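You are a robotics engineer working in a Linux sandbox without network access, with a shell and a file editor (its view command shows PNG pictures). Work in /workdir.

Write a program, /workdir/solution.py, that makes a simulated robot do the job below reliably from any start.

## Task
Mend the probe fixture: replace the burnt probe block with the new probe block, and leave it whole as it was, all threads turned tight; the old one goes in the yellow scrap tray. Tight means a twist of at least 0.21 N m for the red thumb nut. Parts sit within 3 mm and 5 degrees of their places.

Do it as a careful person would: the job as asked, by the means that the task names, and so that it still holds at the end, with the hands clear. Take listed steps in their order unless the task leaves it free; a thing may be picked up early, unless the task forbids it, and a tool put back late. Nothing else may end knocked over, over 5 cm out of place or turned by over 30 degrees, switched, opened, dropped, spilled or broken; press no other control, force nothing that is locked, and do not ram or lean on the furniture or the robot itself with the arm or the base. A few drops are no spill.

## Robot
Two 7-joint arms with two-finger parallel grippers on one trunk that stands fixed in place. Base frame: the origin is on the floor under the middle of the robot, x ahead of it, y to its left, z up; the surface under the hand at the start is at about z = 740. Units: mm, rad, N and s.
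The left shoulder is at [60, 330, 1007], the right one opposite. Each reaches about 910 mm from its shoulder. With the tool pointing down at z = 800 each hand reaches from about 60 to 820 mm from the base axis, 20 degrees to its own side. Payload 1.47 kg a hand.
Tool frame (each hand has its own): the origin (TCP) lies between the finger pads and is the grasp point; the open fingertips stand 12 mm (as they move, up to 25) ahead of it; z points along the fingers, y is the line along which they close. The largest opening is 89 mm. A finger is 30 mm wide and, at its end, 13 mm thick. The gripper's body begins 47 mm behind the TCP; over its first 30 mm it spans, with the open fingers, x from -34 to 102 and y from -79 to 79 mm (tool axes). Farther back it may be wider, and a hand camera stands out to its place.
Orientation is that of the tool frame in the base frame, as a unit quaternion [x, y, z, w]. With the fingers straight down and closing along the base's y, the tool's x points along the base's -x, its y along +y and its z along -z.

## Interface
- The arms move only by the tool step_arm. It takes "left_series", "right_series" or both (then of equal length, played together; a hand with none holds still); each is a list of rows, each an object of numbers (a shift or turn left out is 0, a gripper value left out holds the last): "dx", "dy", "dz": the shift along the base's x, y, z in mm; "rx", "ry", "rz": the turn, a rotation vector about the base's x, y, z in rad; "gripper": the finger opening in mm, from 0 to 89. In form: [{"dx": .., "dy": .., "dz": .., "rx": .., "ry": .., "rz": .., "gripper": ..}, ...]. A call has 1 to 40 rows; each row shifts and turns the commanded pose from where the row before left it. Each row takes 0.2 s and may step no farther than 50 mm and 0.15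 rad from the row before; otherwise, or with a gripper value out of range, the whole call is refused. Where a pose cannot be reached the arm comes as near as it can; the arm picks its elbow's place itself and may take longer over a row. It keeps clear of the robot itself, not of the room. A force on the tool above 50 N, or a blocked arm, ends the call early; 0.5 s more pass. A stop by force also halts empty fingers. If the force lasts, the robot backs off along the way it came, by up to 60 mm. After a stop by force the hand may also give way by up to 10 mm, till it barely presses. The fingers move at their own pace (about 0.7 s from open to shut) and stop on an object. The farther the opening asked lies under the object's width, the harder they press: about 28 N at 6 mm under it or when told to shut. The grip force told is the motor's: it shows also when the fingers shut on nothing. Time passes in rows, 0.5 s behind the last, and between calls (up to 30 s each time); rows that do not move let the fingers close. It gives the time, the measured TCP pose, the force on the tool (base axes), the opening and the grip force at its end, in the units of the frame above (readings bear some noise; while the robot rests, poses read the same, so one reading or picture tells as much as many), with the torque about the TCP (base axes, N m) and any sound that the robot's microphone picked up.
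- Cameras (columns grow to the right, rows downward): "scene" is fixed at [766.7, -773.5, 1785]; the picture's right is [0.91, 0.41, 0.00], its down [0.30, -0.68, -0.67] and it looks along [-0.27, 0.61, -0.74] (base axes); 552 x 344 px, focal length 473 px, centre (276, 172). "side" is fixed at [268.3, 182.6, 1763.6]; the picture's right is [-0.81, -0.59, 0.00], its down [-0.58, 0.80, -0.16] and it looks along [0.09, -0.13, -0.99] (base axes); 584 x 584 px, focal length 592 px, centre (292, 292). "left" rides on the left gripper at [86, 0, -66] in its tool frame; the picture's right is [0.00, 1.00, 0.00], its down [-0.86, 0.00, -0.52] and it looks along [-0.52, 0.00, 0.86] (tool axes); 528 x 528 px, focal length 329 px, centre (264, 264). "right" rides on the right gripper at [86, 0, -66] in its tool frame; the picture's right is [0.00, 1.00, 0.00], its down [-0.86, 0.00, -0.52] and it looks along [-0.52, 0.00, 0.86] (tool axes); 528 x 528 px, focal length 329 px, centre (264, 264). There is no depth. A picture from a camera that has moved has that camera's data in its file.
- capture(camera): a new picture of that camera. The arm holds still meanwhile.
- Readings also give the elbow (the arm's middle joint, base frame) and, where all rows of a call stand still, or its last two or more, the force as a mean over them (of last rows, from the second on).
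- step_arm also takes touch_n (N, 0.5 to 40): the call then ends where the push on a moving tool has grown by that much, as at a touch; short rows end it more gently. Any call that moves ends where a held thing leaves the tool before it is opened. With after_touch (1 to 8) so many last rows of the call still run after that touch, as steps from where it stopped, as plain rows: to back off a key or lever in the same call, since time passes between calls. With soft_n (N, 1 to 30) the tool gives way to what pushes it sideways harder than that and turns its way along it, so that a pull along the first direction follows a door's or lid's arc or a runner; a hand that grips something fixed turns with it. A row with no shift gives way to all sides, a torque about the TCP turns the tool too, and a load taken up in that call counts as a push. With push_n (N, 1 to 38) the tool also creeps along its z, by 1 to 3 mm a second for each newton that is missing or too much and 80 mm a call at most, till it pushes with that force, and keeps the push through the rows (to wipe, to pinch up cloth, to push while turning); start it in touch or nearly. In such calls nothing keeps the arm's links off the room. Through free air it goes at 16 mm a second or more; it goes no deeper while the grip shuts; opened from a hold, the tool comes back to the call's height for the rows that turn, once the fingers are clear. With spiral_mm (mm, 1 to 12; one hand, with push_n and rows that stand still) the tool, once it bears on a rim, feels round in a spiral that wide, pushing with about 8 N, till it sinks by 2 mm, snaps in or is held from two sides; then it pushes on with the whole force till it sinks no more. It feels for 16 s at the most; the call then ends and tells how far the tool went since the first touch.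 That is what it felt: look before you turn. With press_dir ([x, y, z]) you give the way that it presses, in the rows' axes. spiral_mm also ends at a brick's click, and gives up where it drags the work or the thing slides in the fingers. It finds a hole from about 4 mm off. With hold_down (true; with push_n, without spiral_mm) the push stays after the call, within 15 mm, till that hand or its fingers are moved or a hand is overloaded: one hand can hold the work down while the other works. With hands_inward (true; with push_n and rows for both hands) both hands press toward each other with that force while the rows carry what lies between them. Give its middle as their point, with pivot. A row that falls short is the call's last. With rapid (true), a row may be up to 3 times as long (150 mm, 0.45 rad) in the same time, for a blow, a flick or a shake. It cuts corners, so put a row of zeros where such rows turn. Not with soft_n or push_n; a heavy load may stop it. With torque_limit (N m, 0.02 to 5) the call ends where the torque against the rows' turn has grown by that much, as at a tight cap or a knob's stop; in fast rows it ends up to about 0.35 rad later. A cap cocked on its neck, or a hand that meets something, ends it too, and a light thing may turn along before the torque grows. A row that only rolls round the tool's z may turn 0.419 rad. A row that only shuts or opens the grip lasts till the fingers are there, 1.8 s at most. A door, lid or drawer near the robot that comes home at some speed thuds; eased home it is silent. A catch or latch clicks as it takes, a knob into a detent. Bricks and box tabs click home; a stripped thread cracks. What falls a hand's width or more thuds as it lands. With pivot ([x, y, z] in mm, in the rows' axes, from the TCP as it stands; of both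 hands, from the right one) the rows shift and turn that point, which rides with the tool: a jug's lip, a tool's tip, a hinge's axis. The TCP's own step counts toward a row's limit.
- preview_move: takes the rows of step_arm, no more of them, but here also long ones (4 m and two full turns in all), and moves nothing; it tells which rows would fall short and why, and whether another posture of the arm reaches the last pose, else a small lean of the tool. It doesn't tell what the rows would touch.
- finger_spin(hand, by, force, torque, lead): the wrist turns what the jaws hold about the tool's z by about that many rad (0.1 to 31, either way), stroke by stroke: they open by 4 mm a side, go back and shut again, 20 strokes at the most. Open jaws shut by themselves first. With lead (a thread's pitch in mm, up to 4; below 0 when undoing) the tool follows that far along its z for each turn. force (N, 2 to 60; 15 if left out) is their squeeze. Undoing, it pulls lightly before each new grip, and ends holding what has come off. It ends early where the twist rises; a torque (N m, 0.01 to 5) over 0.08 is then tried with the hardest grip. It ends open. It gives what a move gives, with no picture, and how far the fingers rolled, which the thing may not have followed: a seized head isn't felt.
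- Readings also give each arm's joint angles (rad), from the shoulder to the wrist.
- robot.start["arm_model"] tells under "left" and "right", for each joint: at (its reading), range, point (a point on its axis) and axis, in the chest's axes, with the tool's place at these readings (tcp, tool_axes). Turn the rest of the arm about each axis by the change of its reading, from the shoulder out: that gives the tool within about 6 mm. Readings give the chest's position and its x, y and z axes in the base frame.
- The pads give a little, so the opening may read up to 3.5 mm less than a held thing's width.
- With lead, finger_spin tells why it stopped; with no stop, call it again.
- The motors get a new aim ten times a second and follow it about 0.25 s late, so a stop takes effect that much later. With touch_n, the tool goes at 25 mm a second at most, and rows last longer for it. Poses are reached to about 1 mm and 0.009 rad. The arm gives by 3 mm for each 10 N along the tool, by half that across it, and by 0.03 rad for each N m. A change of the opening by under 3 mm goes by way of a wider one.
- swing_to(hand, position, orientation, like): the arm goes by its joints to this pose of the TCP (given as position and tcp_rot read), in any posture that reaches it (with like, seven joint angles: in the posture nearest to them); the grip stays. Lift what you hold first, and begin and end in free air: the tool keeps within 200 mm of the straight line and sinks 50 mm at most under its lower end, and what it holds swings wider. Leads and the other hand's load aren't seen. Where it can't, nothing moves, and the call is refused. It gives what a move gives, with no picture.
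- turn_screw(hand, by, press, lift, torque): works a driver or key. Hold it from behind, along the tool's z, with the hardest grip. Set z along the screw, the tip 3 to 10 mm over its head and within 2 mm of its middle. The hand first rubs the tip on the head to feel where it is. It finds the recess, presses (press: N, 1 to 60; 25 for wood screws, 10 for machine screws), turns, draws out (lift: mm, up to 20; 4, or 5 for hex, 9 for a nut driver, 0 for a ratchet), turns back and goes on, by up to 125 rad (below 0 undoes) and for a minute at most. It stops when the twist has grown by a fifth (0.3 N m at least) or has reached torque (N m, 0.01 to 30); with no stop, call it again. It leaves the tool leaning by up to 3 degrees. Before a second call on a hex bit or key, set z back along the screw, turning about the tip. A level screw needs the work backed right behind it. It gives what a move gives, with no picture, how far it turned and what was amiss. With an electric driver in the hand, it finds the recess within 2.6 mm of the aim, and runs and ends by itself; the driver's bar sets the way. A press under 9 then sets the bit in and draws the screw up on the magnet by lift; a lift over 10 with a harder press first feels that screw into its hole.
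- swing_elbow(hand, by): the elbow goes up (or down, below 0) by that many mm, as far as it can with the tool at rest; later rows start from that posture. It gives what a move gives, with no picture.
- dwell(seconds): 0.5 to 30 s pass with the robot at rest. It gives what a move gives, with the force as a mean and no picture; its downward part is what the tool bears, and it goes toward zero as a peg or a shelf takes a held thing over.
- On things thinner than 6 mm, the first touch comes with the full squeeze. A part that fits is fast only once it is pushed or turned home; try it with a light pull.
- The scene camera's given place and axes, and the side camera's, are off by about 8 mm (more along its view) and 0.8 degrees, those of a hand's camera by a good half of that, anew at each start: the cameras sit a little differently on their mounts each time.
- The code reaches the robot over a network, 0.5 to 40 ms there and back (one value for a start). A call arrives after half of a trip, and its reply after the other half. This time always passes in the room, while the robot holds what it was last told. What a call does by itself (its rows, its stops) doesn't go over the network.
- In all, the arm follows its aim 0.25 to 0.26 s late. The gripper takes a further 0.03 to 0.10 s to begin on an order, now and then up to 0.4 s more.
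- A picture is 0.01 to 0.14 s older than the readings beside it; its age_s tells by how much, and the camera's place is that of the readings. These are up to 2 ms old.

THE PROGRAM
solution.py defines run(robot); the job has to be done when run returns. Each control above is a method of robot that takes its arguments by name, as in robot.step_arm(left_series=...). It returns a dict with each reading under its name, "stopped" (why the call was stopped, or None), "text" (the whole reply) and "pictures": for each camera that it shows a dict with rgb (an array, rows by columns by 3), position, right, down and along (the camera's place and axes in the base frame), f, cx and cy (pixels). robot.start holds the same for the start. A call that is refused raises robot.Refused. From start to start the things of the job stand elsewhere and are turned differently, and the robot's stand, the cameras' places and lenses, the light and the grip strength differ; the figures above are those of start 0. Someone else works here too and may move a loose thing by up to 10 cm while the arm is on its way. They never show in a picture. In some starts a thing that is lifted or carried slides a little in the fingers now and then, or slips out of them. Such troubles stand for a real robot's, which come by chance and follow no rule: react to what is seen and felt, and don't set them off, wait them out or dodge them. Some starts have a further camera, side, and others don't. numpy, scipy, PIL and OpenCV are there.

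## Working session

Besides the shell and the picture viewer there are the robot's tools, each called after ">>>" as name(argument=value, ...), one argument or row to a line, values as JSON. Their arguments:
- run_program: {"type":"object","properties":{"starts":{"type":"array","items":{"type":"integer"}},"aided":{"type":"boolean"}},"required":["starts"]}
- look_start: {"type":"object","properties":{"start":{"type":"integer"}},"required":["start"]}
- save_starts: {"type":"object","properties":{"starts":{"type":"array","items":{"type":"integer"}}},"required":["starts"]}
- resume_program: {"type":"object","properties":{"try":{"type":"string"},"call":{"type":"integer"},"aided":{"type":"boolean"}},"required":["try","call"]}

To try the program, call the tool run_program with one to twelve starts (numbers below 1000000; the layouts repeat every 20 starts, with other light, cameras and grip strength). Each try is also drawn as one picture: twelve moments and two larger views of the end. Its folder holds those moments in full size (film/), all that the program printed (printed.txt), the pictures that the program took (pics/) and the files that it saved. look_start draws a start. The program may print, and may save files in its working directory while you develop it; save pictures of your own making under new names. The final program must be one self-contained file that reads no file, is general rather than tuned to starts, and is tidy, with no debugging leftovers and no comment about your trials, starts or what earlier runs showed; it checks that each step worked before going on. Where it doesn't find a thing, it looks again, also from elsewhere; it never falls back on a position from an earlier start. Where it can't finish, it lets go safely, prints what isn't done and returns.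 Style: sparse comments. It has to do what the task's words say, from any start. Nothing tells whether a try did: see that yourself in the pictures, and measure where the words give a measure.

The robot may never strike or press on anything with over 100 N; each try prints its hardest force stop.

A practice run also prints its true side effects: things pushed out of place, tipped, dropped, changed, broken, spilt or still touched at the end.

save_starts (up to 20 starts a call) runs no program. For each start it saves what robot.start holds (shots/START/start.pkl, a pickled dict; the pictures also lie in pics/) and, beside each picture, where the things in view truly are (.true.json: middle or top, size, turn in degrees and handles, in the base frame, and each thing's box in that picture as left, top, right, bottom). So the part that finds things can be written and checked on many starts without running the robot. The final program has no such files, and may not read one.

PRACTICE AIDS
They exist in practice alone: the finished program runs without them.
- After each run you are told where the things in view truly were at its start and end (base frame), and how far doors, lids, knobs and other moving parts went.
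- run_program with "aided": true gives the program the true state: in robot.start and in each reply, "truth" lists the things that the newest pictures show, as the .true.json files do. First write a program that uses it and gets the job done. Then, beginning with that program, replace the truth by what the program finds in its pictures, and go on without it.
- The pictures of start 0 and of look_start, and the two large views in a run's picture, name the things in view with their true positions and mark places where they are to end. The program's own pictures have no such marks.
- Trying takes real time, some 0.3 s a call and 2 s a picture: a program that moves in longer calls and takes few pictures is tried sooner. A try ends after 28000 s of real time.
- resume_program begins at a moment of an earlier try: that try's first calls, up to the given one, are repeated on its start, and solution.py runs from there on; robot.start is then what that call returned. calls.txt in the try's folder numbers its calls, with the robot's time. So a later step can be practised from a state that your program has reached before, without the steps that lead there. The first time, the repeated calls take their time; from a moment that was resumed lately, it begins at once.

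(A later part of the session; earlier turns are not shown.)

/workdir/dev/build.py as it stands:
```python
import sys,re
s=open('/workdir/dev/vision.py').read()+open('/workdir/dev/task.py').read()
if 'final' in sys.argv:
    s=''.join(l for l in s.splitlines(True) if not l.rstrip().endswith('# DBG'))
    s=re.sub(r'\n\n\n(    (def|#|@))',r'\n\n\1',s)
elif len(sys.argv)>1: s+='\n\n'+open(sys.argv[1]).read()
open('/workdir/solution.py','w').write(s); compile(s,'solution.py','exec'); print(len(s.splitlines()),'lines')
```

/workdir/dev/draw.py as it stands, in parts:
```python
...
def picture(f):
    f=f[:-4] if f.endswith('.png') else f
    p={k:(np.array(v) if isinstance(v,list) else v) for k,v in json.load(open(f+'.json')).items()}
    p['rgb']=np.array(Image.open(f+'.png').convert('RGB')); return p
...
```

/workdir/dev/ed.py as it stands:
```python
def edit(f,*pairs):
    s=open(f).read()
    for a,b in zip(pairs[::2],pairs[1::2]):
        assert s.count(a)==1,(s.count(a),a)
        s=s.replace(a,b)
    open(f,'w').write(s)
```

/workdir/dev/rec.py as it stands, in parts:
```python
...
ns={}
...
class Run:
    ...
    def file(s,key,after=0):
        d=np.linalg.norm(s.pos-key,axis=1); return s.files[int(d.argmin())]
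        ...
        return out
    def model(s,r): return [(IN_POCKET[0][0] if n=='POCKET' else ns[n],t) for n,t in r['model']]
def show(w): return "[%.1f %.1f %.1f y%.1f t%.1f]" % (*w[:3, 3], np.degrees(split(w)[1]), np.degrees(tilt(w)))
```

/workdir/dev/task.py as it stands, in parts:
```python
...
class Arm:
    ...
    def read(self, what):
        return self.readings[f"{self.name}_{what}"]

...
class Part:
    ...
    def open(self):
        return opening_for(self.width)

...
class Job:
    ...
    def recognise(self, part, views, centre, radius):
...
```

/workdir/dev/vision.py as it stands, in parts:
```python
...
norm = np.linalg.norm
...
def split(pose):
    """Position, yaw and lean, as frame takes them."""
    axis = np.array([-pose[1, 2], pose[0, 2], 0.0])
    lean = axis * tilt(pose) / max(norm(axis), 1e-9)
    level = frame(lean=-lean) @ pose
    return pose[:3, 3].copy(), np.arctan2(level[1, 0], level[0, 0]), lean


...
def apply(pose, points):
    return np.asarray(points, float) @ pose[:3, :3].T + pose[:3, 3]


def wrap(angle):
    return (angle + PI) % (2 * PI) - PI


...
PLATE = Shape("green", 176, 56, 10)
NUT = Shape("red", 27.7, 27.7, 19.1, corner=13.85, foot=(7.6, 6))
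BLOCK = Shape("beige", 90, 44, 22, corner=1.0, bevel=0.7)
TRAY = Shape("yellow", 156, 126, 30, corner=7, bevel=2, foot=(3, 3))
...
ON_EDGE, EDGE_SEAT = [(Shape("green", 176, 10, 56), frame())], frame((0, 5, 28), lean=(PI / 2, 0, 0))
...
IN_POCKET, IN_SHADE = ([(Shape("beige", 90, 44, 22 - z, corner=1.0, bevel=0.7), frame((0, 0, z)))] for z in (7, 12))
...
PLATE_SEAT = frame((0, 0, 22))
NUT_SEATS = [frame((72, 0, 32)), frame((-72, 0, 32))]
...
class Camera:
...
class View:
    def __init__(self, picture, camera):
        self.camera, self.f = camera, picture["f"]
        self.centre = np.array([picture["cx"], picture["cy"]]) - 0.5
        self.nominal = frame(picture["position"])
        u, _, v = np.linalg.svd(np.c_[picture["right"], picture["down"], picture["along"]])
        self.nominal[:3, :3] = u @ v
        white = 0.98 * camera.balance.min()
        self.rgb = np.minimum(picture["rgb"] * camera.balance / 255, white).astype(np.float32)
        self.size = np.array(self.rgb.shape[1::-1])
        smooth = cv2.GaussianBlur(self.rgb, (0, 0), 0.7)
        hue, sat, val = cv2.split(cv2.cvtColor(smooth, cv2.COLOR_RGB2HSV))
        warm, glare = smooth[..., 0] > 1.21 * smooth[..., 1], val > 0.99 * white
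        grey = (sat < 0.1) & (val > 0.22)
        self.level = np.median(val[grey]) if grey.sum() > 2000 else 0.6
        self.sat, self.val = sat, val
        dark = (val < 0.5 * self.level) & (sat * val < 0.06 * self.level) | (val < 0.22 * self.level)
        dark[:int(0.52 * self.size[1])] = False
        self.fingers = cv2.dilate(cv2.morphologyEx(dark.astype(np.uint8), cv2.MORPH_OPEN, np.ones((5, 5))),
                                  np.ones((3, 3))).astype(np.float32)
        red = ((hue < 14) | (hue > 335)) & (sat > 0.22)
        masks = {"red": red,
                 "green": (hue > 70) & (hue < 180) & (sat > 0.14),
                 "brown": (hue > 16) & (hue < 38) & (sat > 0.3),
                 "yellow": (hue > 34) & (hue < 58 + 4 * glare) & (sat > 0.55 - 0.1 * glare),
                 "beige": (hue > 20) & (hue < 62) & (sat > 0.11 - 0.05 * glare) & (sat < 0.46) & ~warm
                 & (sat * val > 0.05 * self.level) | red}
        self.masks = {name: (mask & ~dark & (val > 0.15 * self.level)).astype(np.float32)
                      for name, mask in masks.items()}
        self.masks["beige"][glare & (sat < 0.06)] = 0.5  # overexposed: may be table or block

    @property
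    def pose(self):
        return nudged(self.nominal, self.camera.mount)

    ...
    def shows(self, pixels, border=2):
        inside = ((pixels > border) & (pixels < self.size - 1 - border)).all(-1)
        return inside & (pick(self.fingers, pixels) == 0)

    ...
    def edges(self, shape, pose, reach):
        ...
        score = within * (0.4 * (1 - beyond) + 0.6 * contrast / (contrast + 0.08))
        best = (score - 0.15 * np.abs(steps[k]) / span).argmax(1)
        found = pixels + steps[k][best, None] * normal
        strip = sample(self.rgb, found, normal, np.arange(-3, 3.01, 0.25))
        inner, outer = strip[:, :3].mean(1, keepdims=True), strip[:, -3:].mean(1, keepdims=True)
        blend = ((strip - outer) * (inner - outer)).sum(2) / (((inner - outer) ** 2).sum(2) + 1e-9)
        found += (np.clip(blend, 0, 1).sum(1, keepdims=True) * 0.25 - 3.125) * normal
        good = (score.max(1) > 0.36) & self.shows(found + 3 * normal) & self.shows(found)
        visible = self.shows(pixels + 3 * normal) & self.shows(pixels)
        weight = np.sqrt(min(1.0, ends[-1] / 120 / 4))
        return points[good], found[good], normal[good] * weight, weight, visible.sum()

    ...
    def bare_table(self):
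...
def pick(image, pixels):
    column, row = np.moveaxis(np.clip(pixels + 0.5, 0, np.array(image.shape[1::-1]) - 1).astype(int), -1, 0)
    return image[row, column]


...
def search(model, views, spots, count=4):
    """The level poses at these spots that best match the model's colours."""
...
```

View /workdir/my/a.png

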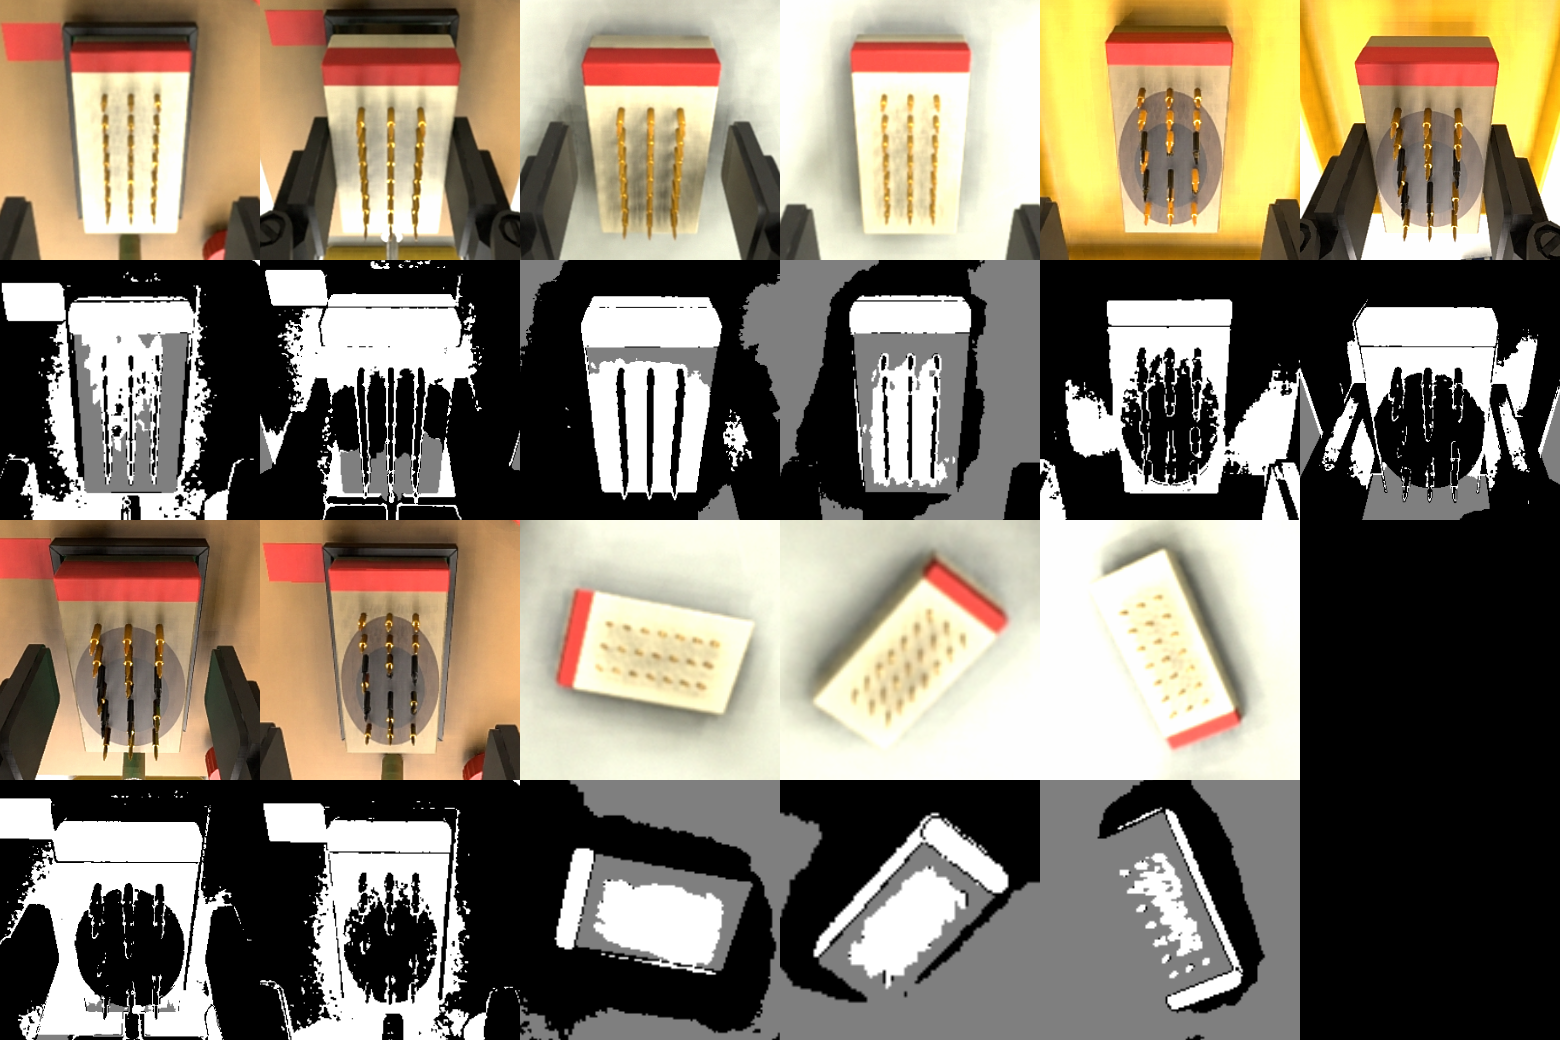

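```bash
cd /workdir && python3 - <<'E'
import sys; sys.path.insert(0,'dev')
from ed import edit
edit('dev/rec.py',"(IN_POCKET[0][0] if n=='POCKET' else ns[n],t)","(((ON_EDGE if t[2,3]==0 else IN_POCKET if t[2,3]==7 else IN_SHADE)[0][0]) if n=='POCKET' else ns[n],t)")
E
export OMP_NUM_THREADS=1; echo base; timeout 500 python3 my/replay_gain.py 0; echo gain; timeout 500 python3 my/replay_gain.py 215 | grep "BLOCK\|POCKET\|TRAY"; sed -i 's/(sat < 0.06)\] = 0.5/(sat < 0.06)] = 0.75/' dev/vision.py; echo gain .75;  timeout 500 python3 my/replay_gain.py 215 | grep "BLOCK\|POCKET"
```

```text
base
('calibrate', 'SLAB', 'L')               n  32  was 0.93 now med 0.93 p10 0.90 min 0.90  shift med 0.00 max 0.0
('find_fixture', 'SLAB', 'L')            n   4  was 0.68 now med 0.68 p10 0.63 min 0.62  shift med 0.00 max 0.0
('match', 'BLOCK', 'L')                  n  56  was 0.96 now med 0.96 p10 0.84 min 0.67  shift med 0.00 max 0.0
('match', 'BLOCK', 'R')                  n  25  was 0.75 now med 0.75 p10 0.63 min 0.60  shift med 0.00 max 0.2
('match', 'NUT', 'L')                    n 212  was 1.00 now med 1.00 p10 0.86 min 0.68  shift med 0.00 max 0.0
('match', 'PLATE', 'L')                  n 119  was 0.99 now med 0.99 p10 0.97 min 0.71  shift med 0.00 max 0.0
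('match', 'POCKET', 'L')                 n  88  was 0.94 now med 0.94 p10 0.74 min 0.61  shift med 0.00 max 0.0
('match', 'POCKET', 'R')                 n  98  was 0.88 now med 0.88 p10 0.64 min 0.60  shift med 0.00 max 0.1
('match', 'TRAY', 'R')                   n  17  was 0.77 now med 0.69 p10 0.62 min 0.61  shift med 0.01 max 0.3
('recognise', 'BLOCK', 'L')              n  21  was 0.83 now med 0.83 p10 0.63 min 0.61  shift med 0.00 max 0.4
('recognise', 'PLATE', 'L')              n   5  was 0.69 now med 0.69 p10 0.61 min 0.61  shift med 0.00 max 0.0
('recognise', 'TRAY', 'R')               n  16  was 0.88 now med 0.88 p10 0.61 min 0.60  shift med 0.00 max 0.0
('scrap_old_block', 'SLAB', 'R')         n  16  was 0.94 now med 0.94 p10 0.94 min 0.93  shift med 0.00 max 0.0
gain
('match', 'BLOCK', 'L')                  n  56  was 0.96 now med 0.92 p10 0.64 min 0.56  shift med 0.09 max 0.6
('match', 'BLOCK', 'R')                  n  25  was 0.75 now med 0.72 p10 0.55 min 0.48  shift med 0.20 max 2.4
('match', 'POCKET', 'L')                 n  88  was 0.94 now med 0.79 p10 0.62 min 0.56  shift med 0.17 max 1.7
('match', 'POCKET', 'R')                 n  98  was 0.88 now med 0.79 p10 0.60 min 0.47  shift med 0.09 max 1.0
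('match', 'TRAY', 'R')                   n  17  was 0.77 now med 0.70 p10 0.52 min 0.47  shift med 0.37 max 2.0
('recognise', 'BLOCK', 'L')              n  21  was 0.83 now med 0.60 p10 0.28 min 0.16  shift med 1.12 max 13.8
('recognise', 'TRAY', 'R')               n  16  was 0.88 now med 0.90 p10 0.58 min 0.57  shift med 0.46 max 1.7
gain .75
('match', 'BLOCK', 'L')                  n  56  was 0.96 now med 0.94 p10 0.67 min 0.55  shift med 0.09 max 0.6
('match', 'BLOCK', 'R')                  n  25  was 0.75 now med 0.72 p10 0.55 min 0.48  shift med 0.20 max 2.4
('match', 'POCKET', 'L')                 n  88  was 0.94 now med 0.84 p10 0.66 min 0.57  shift med 0.18 max 1.1
('match', 'POCKET', 'R')                 n  98  was 0.88 now med 0.78 p10 0.60 min 0.52  shift med 0.09 max 1.1
('recognise', 'BLOCK', 'L')              n  21  was 0.83 now med 0.60 p10 0.28 min 0.16  shift med 1.22 max 14.2
```

```bash
cd /workdir && cat > my/rec_gain.py <<'E'
import sys,glob,re,collections; sys.path.insert(0,'dev')
from rec import *
from multiprocessing import Pool
target=float(sys.argv[1])
def job(name):
    R=Run(name); gains={}; cams={}
    for cam in ('left','right'):
        fs=[f for f in R.files if f.endswith(cam+'.png')]
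        c=Camera(picture(fs[0])); vals=[]
        for f in fs[1:5]:
            p=picture(f); v=View(p,c); vals.append(np.median(p['rgb'][...,0][v.masks['brown']>0]))
        gains[cam]=target/np.median(vals) if target else 1
    def pic(f):
        p=picture(f); g=gains['left' if 'left' in f else 'right']
        p['rgb']=np.clip(p['rgb']*g,0,254.4).astype(np.uint8); return p
    for cam in gains: cams[cam]=Camera(pic([f for f in R.files if f.endswith(cam+'.png')][0]))
    J=Job.__new__(Job); sups=[]
    def log(*w):
        if w[0]=='  candidate': sups.append((round(float(w[4]),2),w[3][:3,3]))
    J.log=log
    J.fixture=[r for r in R.fits if r['by']=='calibrate'][-1]['out'][0]; J.table=J.fixture[2,3]-50
    J.nuts=[Part("n",NUT,30.) for _ in range(2)]; J.plate=Part("p",PLATE,24.); J.old,J.new=Part("o",BLOCK,35.5),Part("nw",BLOCK,35.5); J.tray=Part("t",TRAY)
    J.parts=J.nuts+[J.plate,J.old,J.new]; J.obstacles=[]; J.old.pose=J.fixture; J.plate.pose=J.fixture@PLATE_SEAT
    for n,s in zip(J.nuts,NUT_SEATS): n.pose=J.fixture@s
    out=[name[-3:]]
    for part,key,cam,centre,rad,lab in ((J.new,'BLOCK','left',(190,-30,0),300,'new block'),(J.tray,'TRAY','right',(-260,0,0),200,'scrap tray')):
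        r=[r for r in R.fits if r['by']=='recognise' and r['model'][0][0]==key][0]
        cams[cam].mount=r['mount'].copy()
        vs=[View(pic(R.file(k)),cams[cam]) for k in r['views']]
        m=re.search(r'found %s \[(\S+) (\S+) (\S+) y(\S+)'%lab,open(R.dir+'/log.txt').read()); true=np.array([float(x) for x in m.groups()])
        sups.clear(); ok=J.recognise(part,vs,apply(J.fixture,centre),rad)
        near=[s for s,p in sups if norm(p-true[:3])<12]; far=[s for s,p in sups if norm(p-true[:3])>=12]
        out.append('%s %s true %s false %s'%(key,'err %.1f/%.0f'%(norm(part.pose[:3,3]-true[:3]),np.degrees(wrap(split(part.pose)[1]-np.radians(true[3])))) if ok else 'NONE',max(near,default=None),max(far,default=None)))
        if cam=='left': out.append('table %.2f'%np.mean([v.bare_table().mean() for v in vs]))
    return ' | '.join(out)
names=[d.split('/')[-1] for p in sys.argv[2:] for d in sorted(glob.glob('runs/%s_*'%p))]
with Pool(2) as P: print('\n'.join(P.map(job,names)))
E
export OMP_NUM_THREADS=1; sed -i 's/(sat < 0.06)\] = 0.75/(sat < 0.06)] = 0.5/' dev/vision.py; time python3 my/rec_gain.py 215 037
```

```text
180 | BLOCK err 0.4/-0 true 0.75 false 0.5 | table 0.51 | TRAY err 0.6/0 true 0.94 false 0.61
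181 | BLOCK err 0.4/-0 true 0.86 false 0.48 | table 0.59 | TRAY err 0.4/0 true 0.95 false 0.58
182 | BLOCK err 6.1/-0 true 0.66 false 0.36 | table 0.52 | TRAY err 0.8/0 true 0.93 false 0.58
183 | BLOCK err 0.6/-0 true 0.9 false 0.6 | table 0.63 | TRAY err 1.0/0 true 0.92 false 0.63
184 | BLOCK err 1.0/0 true 0.78 false 0.44 | table 0.57 | TRAY err 0.4/-0 true 0.92 false 0.59
185 | BLOCK err 1.1/-0 true 0.94 false 0.46 | table 0.51 | TRAY err 1.7/0 true 0.89 false 0.54
186 | BLOCK NONE true 0.61 false 0.38 | table 0.52 | TRAY err 0.5/0 true 0.92 false 0.61
187 | BLOCK err 1.3/-0 true 0.83 false 0.51 | table 0.49 | TRAY err 0.4/0 true 0.95 false 0.6
188 | BLOCK err 0.7/-0 true 0.86 false 0.45 | table 0.58 | TRAY err 0.1/0 true 0.95 false 0.58
189 | BLOCK err 0.7/-0 true 0.91 false 0.52 | table 0.56 | TRAY err 0.5/0 true 0.92 false 0.57
190 | BLOCK err 0.2/-0 true 0.88 false 0.55 | table 0.57 | TRAY err 0.5/0 true 0.9 false 0.59
191 | BLOCK NONE true 0.57 false 0.63 | table 0.64 | TRAY err 0.9/0 true 0.94 false 0.58
real	0m33.784s
user	1m3.548s
sys	0m0.856s
```

```bash
cd /workdir && python3 - <<'E'
import sys; sys.path.insert(0,'dev')
from ed import edit
edit('dev/vision.py',
"""        self.masks["beige"][glare & (sat < 0.06)] = 0.5  # overexposed: may be table or block
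""","""        self.blank = glare & (sat < 0.06)
        self.masks["beige"][self.blank] = 0.5  # overexposed: may be table or block
""",
"""        visible = self.shows(pixels + 3 * normal) & self.shows(pixels)
""","""        blank = pick(self.blank, pixels + 3 * normal) & pick(self.blank, pixels - 3 * normal)
        visible = self.shows(pixels + 3 * normal) & self.shows(pixels) & ~blank
""")
E
export OMP_NUM_THREADS=1; python3 my/rec_gain.py 215 037 034 | cut -d'|' -f1,2,4; python3 my/rec_gain.py 0 037 | cut -d'|' -f1,2,4
```

```text
180 | BLOCK err 0.4/-0 true 0.78 false 0.6 | TRAY err 0.6/0 true 0.94 false 0.83
181 | BLOCK err 0.4/-0 true 0.99 false 0.48 | TRAY err 0.4/0 true 0.95 false 0.81
182 | BLOCK err 6.1/-0 true 0.84 false 0.57 | TRAY err 0.8/0 true 0.93 false 0.84
183 | BLOCK err 0.6/-0 true 1.01 false 0.6 | TRAY err 1.0/0 true 0.92 false 0.88
184 | BLOCK err 1.0/0 true 0.86 false 0.69 | TRAY err 0.4/-0 true 0.92 false 0.83
185 | BLOCK err 1.1/-0 true 0.96 false 0.76 | TRAY err 1.7/0 true 0.89 false 0.77
186 | BLOCK err 3.4/2 true 0.64 false 0.48 | TRAY err 0.5/0 true 0.92 false 0.85
187 | BLOCK err 1.3/-0 true 0.91 false 0.51 | TRAY err 0.4/0 true 0.95 false 0.85
188 | BLOCK err 0.7/-0 true 0.88 false 0.57 | TRAY err 0.1/0 true 0.95 false 0.83
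189 | BLOCK err 0.7/-0 true 0.93 false 0.52 | TRAY err 0.5/0 true 0.92 false 0.82
190 | BLOCK err 0.2/-0 true 0.94 false 0.55 | TRAY err 0.5/0 true 0.9 false 0.83
191 | BLOCK err 0.4/-0 true 0.84 false 0.64 | TRAY err 0.9/0 true 0.94 false 0.84
152 | BLOCK err 0.4/0 true 0.92 false 0.55 | TRAY err 0.5/0 true 0.9 false 0.85
153 | BLOCK err 1.4/-0 true 0.81 false 0.66 | TRAY err 0.4/0 true 0.94 false 0.82
154 | BLOCK err 36.0/91 true 0.76 false 0.81 | TRAY err 0.5/-0 true 0.96 false 0.64
155 | BLOCK err 0.5/-0 true 0.97 false 0.49 | TRAY err 1.1/0 true 0.78 false 0.74
156 | BLOCK err 0.6/0 true 0.96 false 0.29 | TRAY err 0.5/0 true 0.94 false 0.87
157 | BLOCK err 0.7/0 true 0.89 false 0.76 | TRAY err 0.3/0 true 0.96 false 0.85
158 | BLOCK err 0.5/0 true 0.88 false 0.85 | TRAY err 0.6/-0 true 0.89 false 0.8
159 | BLOCK err 0.7/0 true 0.95 false 0.54 | TRAY err 0.6/0 true 0.92 false 0.86
166 | BLOCK err 0.2/0 true 0.84 false 0.6 | TRAY err 0.3/-0 true 0.96 false 0.84
171 | BLOCK err 0.1/-0 true 0.9 false 0.33 | TRAY err 0.7/0 true 0.94 false 0.83
175 | BLOCK err 0.5/-0 true 0.89 false 0.62 | TRAY err 0.5/0 true 0.93 false 0.74
177 | BLOCK err 0.2/-0 true 0.86 false 0.67 | TRAY err 0.2/0 true 0.94 false 0.8
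180 | BLOCK err 0.0/-0 true 0.9 false 0.66 | TRAY err 0.0/-0 true 0.92 false 0.63
181 | BLOCK err 0.0/-0 true 0.96 false 0.49 | TRAY err 0.0/0 true 0.96 false 0.63
182 | BLOCK err 0.1/0 true 0.8 false 0.46 | TRAY err 0.0/-0 true 0.87 false 0.61
183 | BLOCK err 0.0/0 true 0.86 false 0.62 | TRAY err 0.0/-0 true 0.96 false 0.64
184 | BLOCK err 0.1/0 true 0.94 false 0.53 | TRAY err 0.1/-0 true 0.93 false 0.59
185 | BLOCK err 0.0/0 true 0.94 false 0.52 | TRAY err 0.0/-0 true 0.88 false 0.43
186 | BLOCK err 0.0/-0 true 0.88 false 0.46 | TRAY err 0.1/-0 true 0.97 false 0.54
187 | BLOCK err 0.0/-0 true 0.94 false 0.63 | TRAY err 0.1/0 true 0.98 false 0.59
188 | BLOCK err 0.0/-0 true 0.81 false 0.45 | TRAY err 0.1/-0 true 0.99 false 0.62
189 | BLOCK err 0.0/-0 true 0.91 false 0.64 | TRAY err 0.1/-0 true 0.93 false 0.62
190 | BLOCK err 0.1/-0 true 0.86 false 0.46 | TRAY err 0.0/0 true 0.9 false 0.63
191 | BLOCK err 0.1/0 true 0.96 false 0.78 | TRAY err 0.1/-0 true 0.96 false 0.62
```

```bash
cd /workdir && python3 - <<'E'
import sys; sys.path.insert(0,'dev')
from ed import edit
edit('dev/vision.py',
"""        self.blank = glare & (sat < 0.06)
        self.masks["beige"][self.blank] = 0.5  # overexposed: may be table or block
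""","""        self.masks["beige"][glare & (sat < 0.06)] = 0.5  # overexposed: may be table or block
""",
"""        blank = pick(self.blank, pixels + 3 * normal) & pick(self.blank, pixels - 3 * normal)
        visible = self.shows(pixels + 3 * normal) & self.shows(pixels) & ~blank
""","""        visible = self.shows(pixels + 3 * normal) & self.shows(pixels)
""")
E
cat > dev/tail_gain.py <<'E'
_ci, _vj = Camera.__init__, View.__init__
def _bright(p, g):
    return dict(p, rgb=np.clip(p["rgb"] * g, 0, 254.4).astype(np.uint8))
def _cam(self, picture):
    _ci(self, picture); self.g = 1
    v = View(picture, self)
    self.g = 1.18 / v.level
    print("gain %.2f" % self.g)
    _ci(self, _bright(picture, self.g))
Camera.__init__ = _cam
View.__init__ = lambda self, picture, camera: _vj(self, _bright(picture, camera.g), camera)
E
cat dev/tail.py dev/tail_gain.py > my/tail_tmp.py && python3 dev/build.py my/tail_tmp.py
```

```text
1150 lines
```

>>> run_program(
  starts=[182,186,191,154,157,188],
  aided=true,
)

```text
start 182: the program ran to its end; ended at 120 s after 85 calls; force stops 0; side effects: none; picture: runs/039_start182/film.png
truly, at the start (base frame, mm): new probe block middle [475.0, 231.0, 758.0], turned 127.0 degrees; guard plate middle [547.0, 20.0, 817.0], turned -90.0 degrees; red thumb nut middle [547.0, 92.0, 832.0], turned -90.0 degrees; red thumb nut middle [547.0, -52.0, 832.0], turned -90.0 degrees; burnt probe block middle [547.0, 20.0, 808.0], turned -90.0 degrees; scrap tray top [547.0, -260.0, 744.0], turned -90.0 degrees; yellow scrap tray middle [547.0, -260.0, 754.0], turned -90.0 degrees
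truly, at the end (base frame, mm): new probe block middle [475.0, 231.0, 758.0], turned 127.0 degrees; guard plate middle [547.0, 20.0, 817.0], turned -90.0 degrees; red thumb nut middle [547.0, 92.0, 832.0], turned -90.0 degrees; red thumb nut middle [547.0, -52.0, 832.0], turned -90.0 degrees; burnt probe block middle [547.0, 20.0, 808.0], turned -90.0 degrees; scrap tray top [547.0, -260.0, 744.0], turned -90.0 degrees; blue power relay middle [597.0, -460.0, 755.0], turned -78.0 degrees; yellow scrap tray middle [547.0, -260.0, 754.0], turned -90.0 degrees
gain 2.35
gain 1.91
Could not find the new block: the new block was not found.
Not done: find the new block; take off the first nut; take off the second nut; take off the guard plate; put the burnt block in the scrap tray; fit the new block; refit the guard plate; screw the first nut tight; screw the second nut tight.

start 186: the program ran to its end; ended at 120 s after 85 calls; force stops 0; side effects: none; picture: runs/039_start186/film.png
truly, at the start (base frame, mm): new probe block middle [596.0, -6.0, 758.0], turned 141.0 degrees; guard plate middle [447.0, 20.0, 817.0], turned -90.0 degrees; red thumb nut middle [447.0, 92.0, 832.0], turned -90.0 degrees; red thumb nut middle [447.0, -52.0, 832.0], turned -90.0 degrees; burnt probe block middle [447.0, 20.0, 808.0], turned -90.0 degrees; scrap tray top [447.0, -260.0, 744.0], turned -90.0 degrees; yellow scrap tray middle [447.0, -260.0, 754.0], turned -90.0 degrees
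truly, at the end (base frame, mm): new probe block middle [596.0, -6.0, 758.0], turned 141.0 degrees; guard plate middle [447.0, 20.0, 817.0], turned -90.0 degrees; red thumb nut middle [447.0, 92.0, 832.0], turned -90.0 degrees; red thumb nut middle [447.0, -52.0, 832.0], turned -90.0 degrees; burnt probe block middle [447.0, 20.0, 808.0], turned -90.0 degrees; scrap tray top [447.0, -260.0, 744.0], turned -90.0 degrees; blue power relay middle [497.0, -460.0, 755.0], turned -78.0 degrees; yellow scrap tray middle [447.0, -260.0, 754.0], turned -90.0 degrees
gain 2.23
gain 2.18
Could not find the new block: the new block was not found.
Not done: find the new block; take off the first nut; take off the second nut; take off the guard plate; put the burnt block in the scrap tray; fit the new block; refit the guard plate; screw the first nut tight; screw the second nut tight.

start 191: the program ran to its end; ended at 866 s after 479 calls; force stops 0; side effects: none; picture: runs/039_start191/film.png
truly, at the start (base frame, mm): new probe block middle [717.0, 349.0, 758.0], turned 124.0 degrees; guard plate middle [497.0, 70.0, 817.0], turned -90.0 degrees; red thumb nut middle [497.0, 142.0, 832.0], turned -90.0 degrees; red thumb nut middle [497.0, -2.0, 832.0], turned -90.0 degrees; burnt probe block middle [497.0, 70.0, 808.0], turned -90.0 degrees; scrap tray top [497.0, -210.0, 744.0], turned -90.0 degrees; yellow scrap tray middle [497.0, -210.0, 754.0], turned -90.0 degrees
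truly, at the end (base frame, mm): new probe block middle [497.0, 70.0, 808.0], turned -90.0 degrees; guard plate middle [497.0, 70.0, 817.0], turned -90.0 degrees; red thumb nut middle [497.0, 142.0, 832.0], turned -114.0 degrees; red thumb nut middle [497.0, -2.0, 832.0], turned -126.0 degrees; burnt probe block middle [497.0, -211.0, 762.0], turned -90.0 degrees; scrap tray top [497.0, -210.0, 744.0], turned -90.0 degrees; blue power relay middle [547.0, -410.0, 755.0], turned -78.0 degrees; yellow scrap tray middle [497.0, -210.0, 754.0], turned -90.0 degrees
gain 2.84
gain 2.19
444 stopped in row 12 (left hand): the held thing left the tool; the comma
The new block is fitted, both nuts are tight and the burnt block is in the scrap tray.

start 154: the program ran to its end; ended at 125 s after 85 calls; force stops 0; side effects: none; picture: runs/039_start154/film.png
truly, at the start (base frame, mm): new probe block middle [722.0, 331.0, 758.0], turned -87.0 degrees; guard plate middle [497.0, 20.0, 817.0], turned -90.0 degrees; red thumb nut middle [497.0, 92.0, 832.0], turned -90.0 degrees; red thumb nut middle [497.0, -52.0, 832.0], turned -90.0 degrees; burnt probe block middle [497.0, 20.0, 808.0], turned -90.0 degrees; scrap tray top [497.0, -260.0, 744.0], turned -90.0 degrees; yellow scrap tray middle [497.0, -260.0, 754.0], turned -90.0 degrees; blue power relay middle [547.0, -460.0, 755.0], turned -78.0 degrees; leaflet middle [793.0, -60.0, 873.0], turned -103.0 degrees
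truly, at the end (base frame, mm): new probe block middle [722.0, 331.0, 758.0], turned -87.0 degrees; guard plate middle [497.0, 20.0, 817.0], turned -90.0 degrees; red thumb nut middle [497.0, 92.0, 832.0], turned -90.0 degrees; red thumb nut middle [497.0, -52.0, 832.0], turned -90.0 degrees; burnt probe block middle [497.0, 20.0, 808.0], turned -90.0 degrees; scrap tray top [497.0, -260.0, 744.0], turned -90.0 degrees; blue power relay middle [547.0, -460.0, 755.0], turned -78.0 degrees; yellow scrap tray middle [497.0, -260.0, 754.0], turned -90.0 degrees
gain 2.05
gain 1.89
Could not find the new block: the new block was not found.
Not done: find the new block; take off the first nut; take off the second nut; take off the guard plate; put the burnt block in the scrap tray; fit the new block; refit the guard plate; screw the first nut tight; screw the second nut tight.

start 157: the program ran to its end; ended at 117 s after 86 calls; force stops 0; side effects: none; picture: runs/039_start157/film.png
truly, at the start (base frame, mm): new probe block middle [298.0, 199.0, 758.0], turned 148.0 degrees; guard plate middle [397.0, -30.0, 817.0], turned -90.0 degrees; red thumb nut middle [397.0, 42.0, 832.0], turned -90.0 degrees; red thumb nut middle [397.0, -102.0, 832.0], turned -90.0 degrees; burnt probe block middle [397.0, -30.0, 808.0], turned -90.0 degrees; scrap tray top [397.0, -310.0, 744.0], turned -90.0 degrees; yellow scrap tray middle [397.0, -310.0, 754.0], turned -90.0 degrees; leaflet middle [648.0, -142.0, 873.0], turned -72.0 degrees; blue power relay middle [447.0, -510.0, 755.0], turned -78.0 degrees
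truly, at the end (base frame, mm): new probe block middle [298.0, 199.0, 758.0], turned 148.0 degrees; guard plate middle [397.0, -30.0, 817.0], turned -90.0 degrees; red thumb nut middle [397.0, 42.0, 832.0], turned -90.0 degrees; red thumb nut middle [397.0, -102.0, 832.0], turned -90.0 degrees; burnt probe block middle [397.0, -30.0, 808.0], turned -90.0 degrees; scrap tray top [397.0, -310.0, 744.0], turned -90.0 degrees; blue power relay middle [447.0, -510.0, 755.0], turned -78.0 degrees; yellow scrap tray middle [397.0, -310.0, 754.0], turned -90.0 degrees
gain 1.82
gain 1.60
Could not find the new block: the new block was not found.
Not done: find the new block; take off the first nut; take off the second nut; take off the guard plate; put the burnt block in the scrap tray; fit the new block; refit the guard plate; screw the first nut tight; screw the second nut tight.

start 188: the program ran to its end; ended at 121 s after 85 calls; force stops 0; side effects: none; picture: runs/039_start188/film.png
truly, at the start (base frame, mm): new probe block middle [390.0, 253.0, 758.0], turned 20.0 degrees; guard plate middle [447.0, 20.0, 817.0], turned -90.0 degrees; red thumb nut middle [447.0, 92.0, 832.0], turned -90.0 degrees; red thumb nut middle [447.0, -52.0, 832.0], turned -90.0 degrees; burnt probe block middle [447.0, 20.0, 808.0], turned -90.0 degrees; scrap tray top [447.0, -260.0, 744.0], turned -90.0 degrees; yellow scrap tray middle [447.0, -260.0, 754.0], turned -90.0 degrees; leaflet middle [736.0, -21.0, 873.0], turned -96.0 degrees; blue power relay middle [497.0, -460.0, 755.0], turned -78.0 degrees
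truly, at the end (base frame, mm): new probe block middle [390.0, 253.0, 758.0], turned 20.0 degrees; guard plate middle [447.0, 20.0, 817.0], turned -90.0 degrees; red thumb nut middle [447.0, 92.0, 832.0], turned -90.0 degrees; red thumb nut middle [447.0, -52.0, 832.0], turned -90.0 degrees; burnt probe block middle [447.0, 20.0, 808.0], turned -90.0 degrees; scrap tray top [447.0, -260.0, 744.0], turned -90.0 degrees; blue power relay middle [497.0, -460.0, 755.0], turned -78.0 degrees; yellow scrap tray middle [447.0, -260.0, 754.0], turned -90.0 degrees
gain 2.00
gain 1.79
Could not find the new block: the new block was not found.
Not done: find the new block; take off the first nut; take off the second nut; take off the guard plate; put the burnt block in the scrap tray; fit the new block; refit the guard plate; screw the first nut tight; screw the second nut tight.
```

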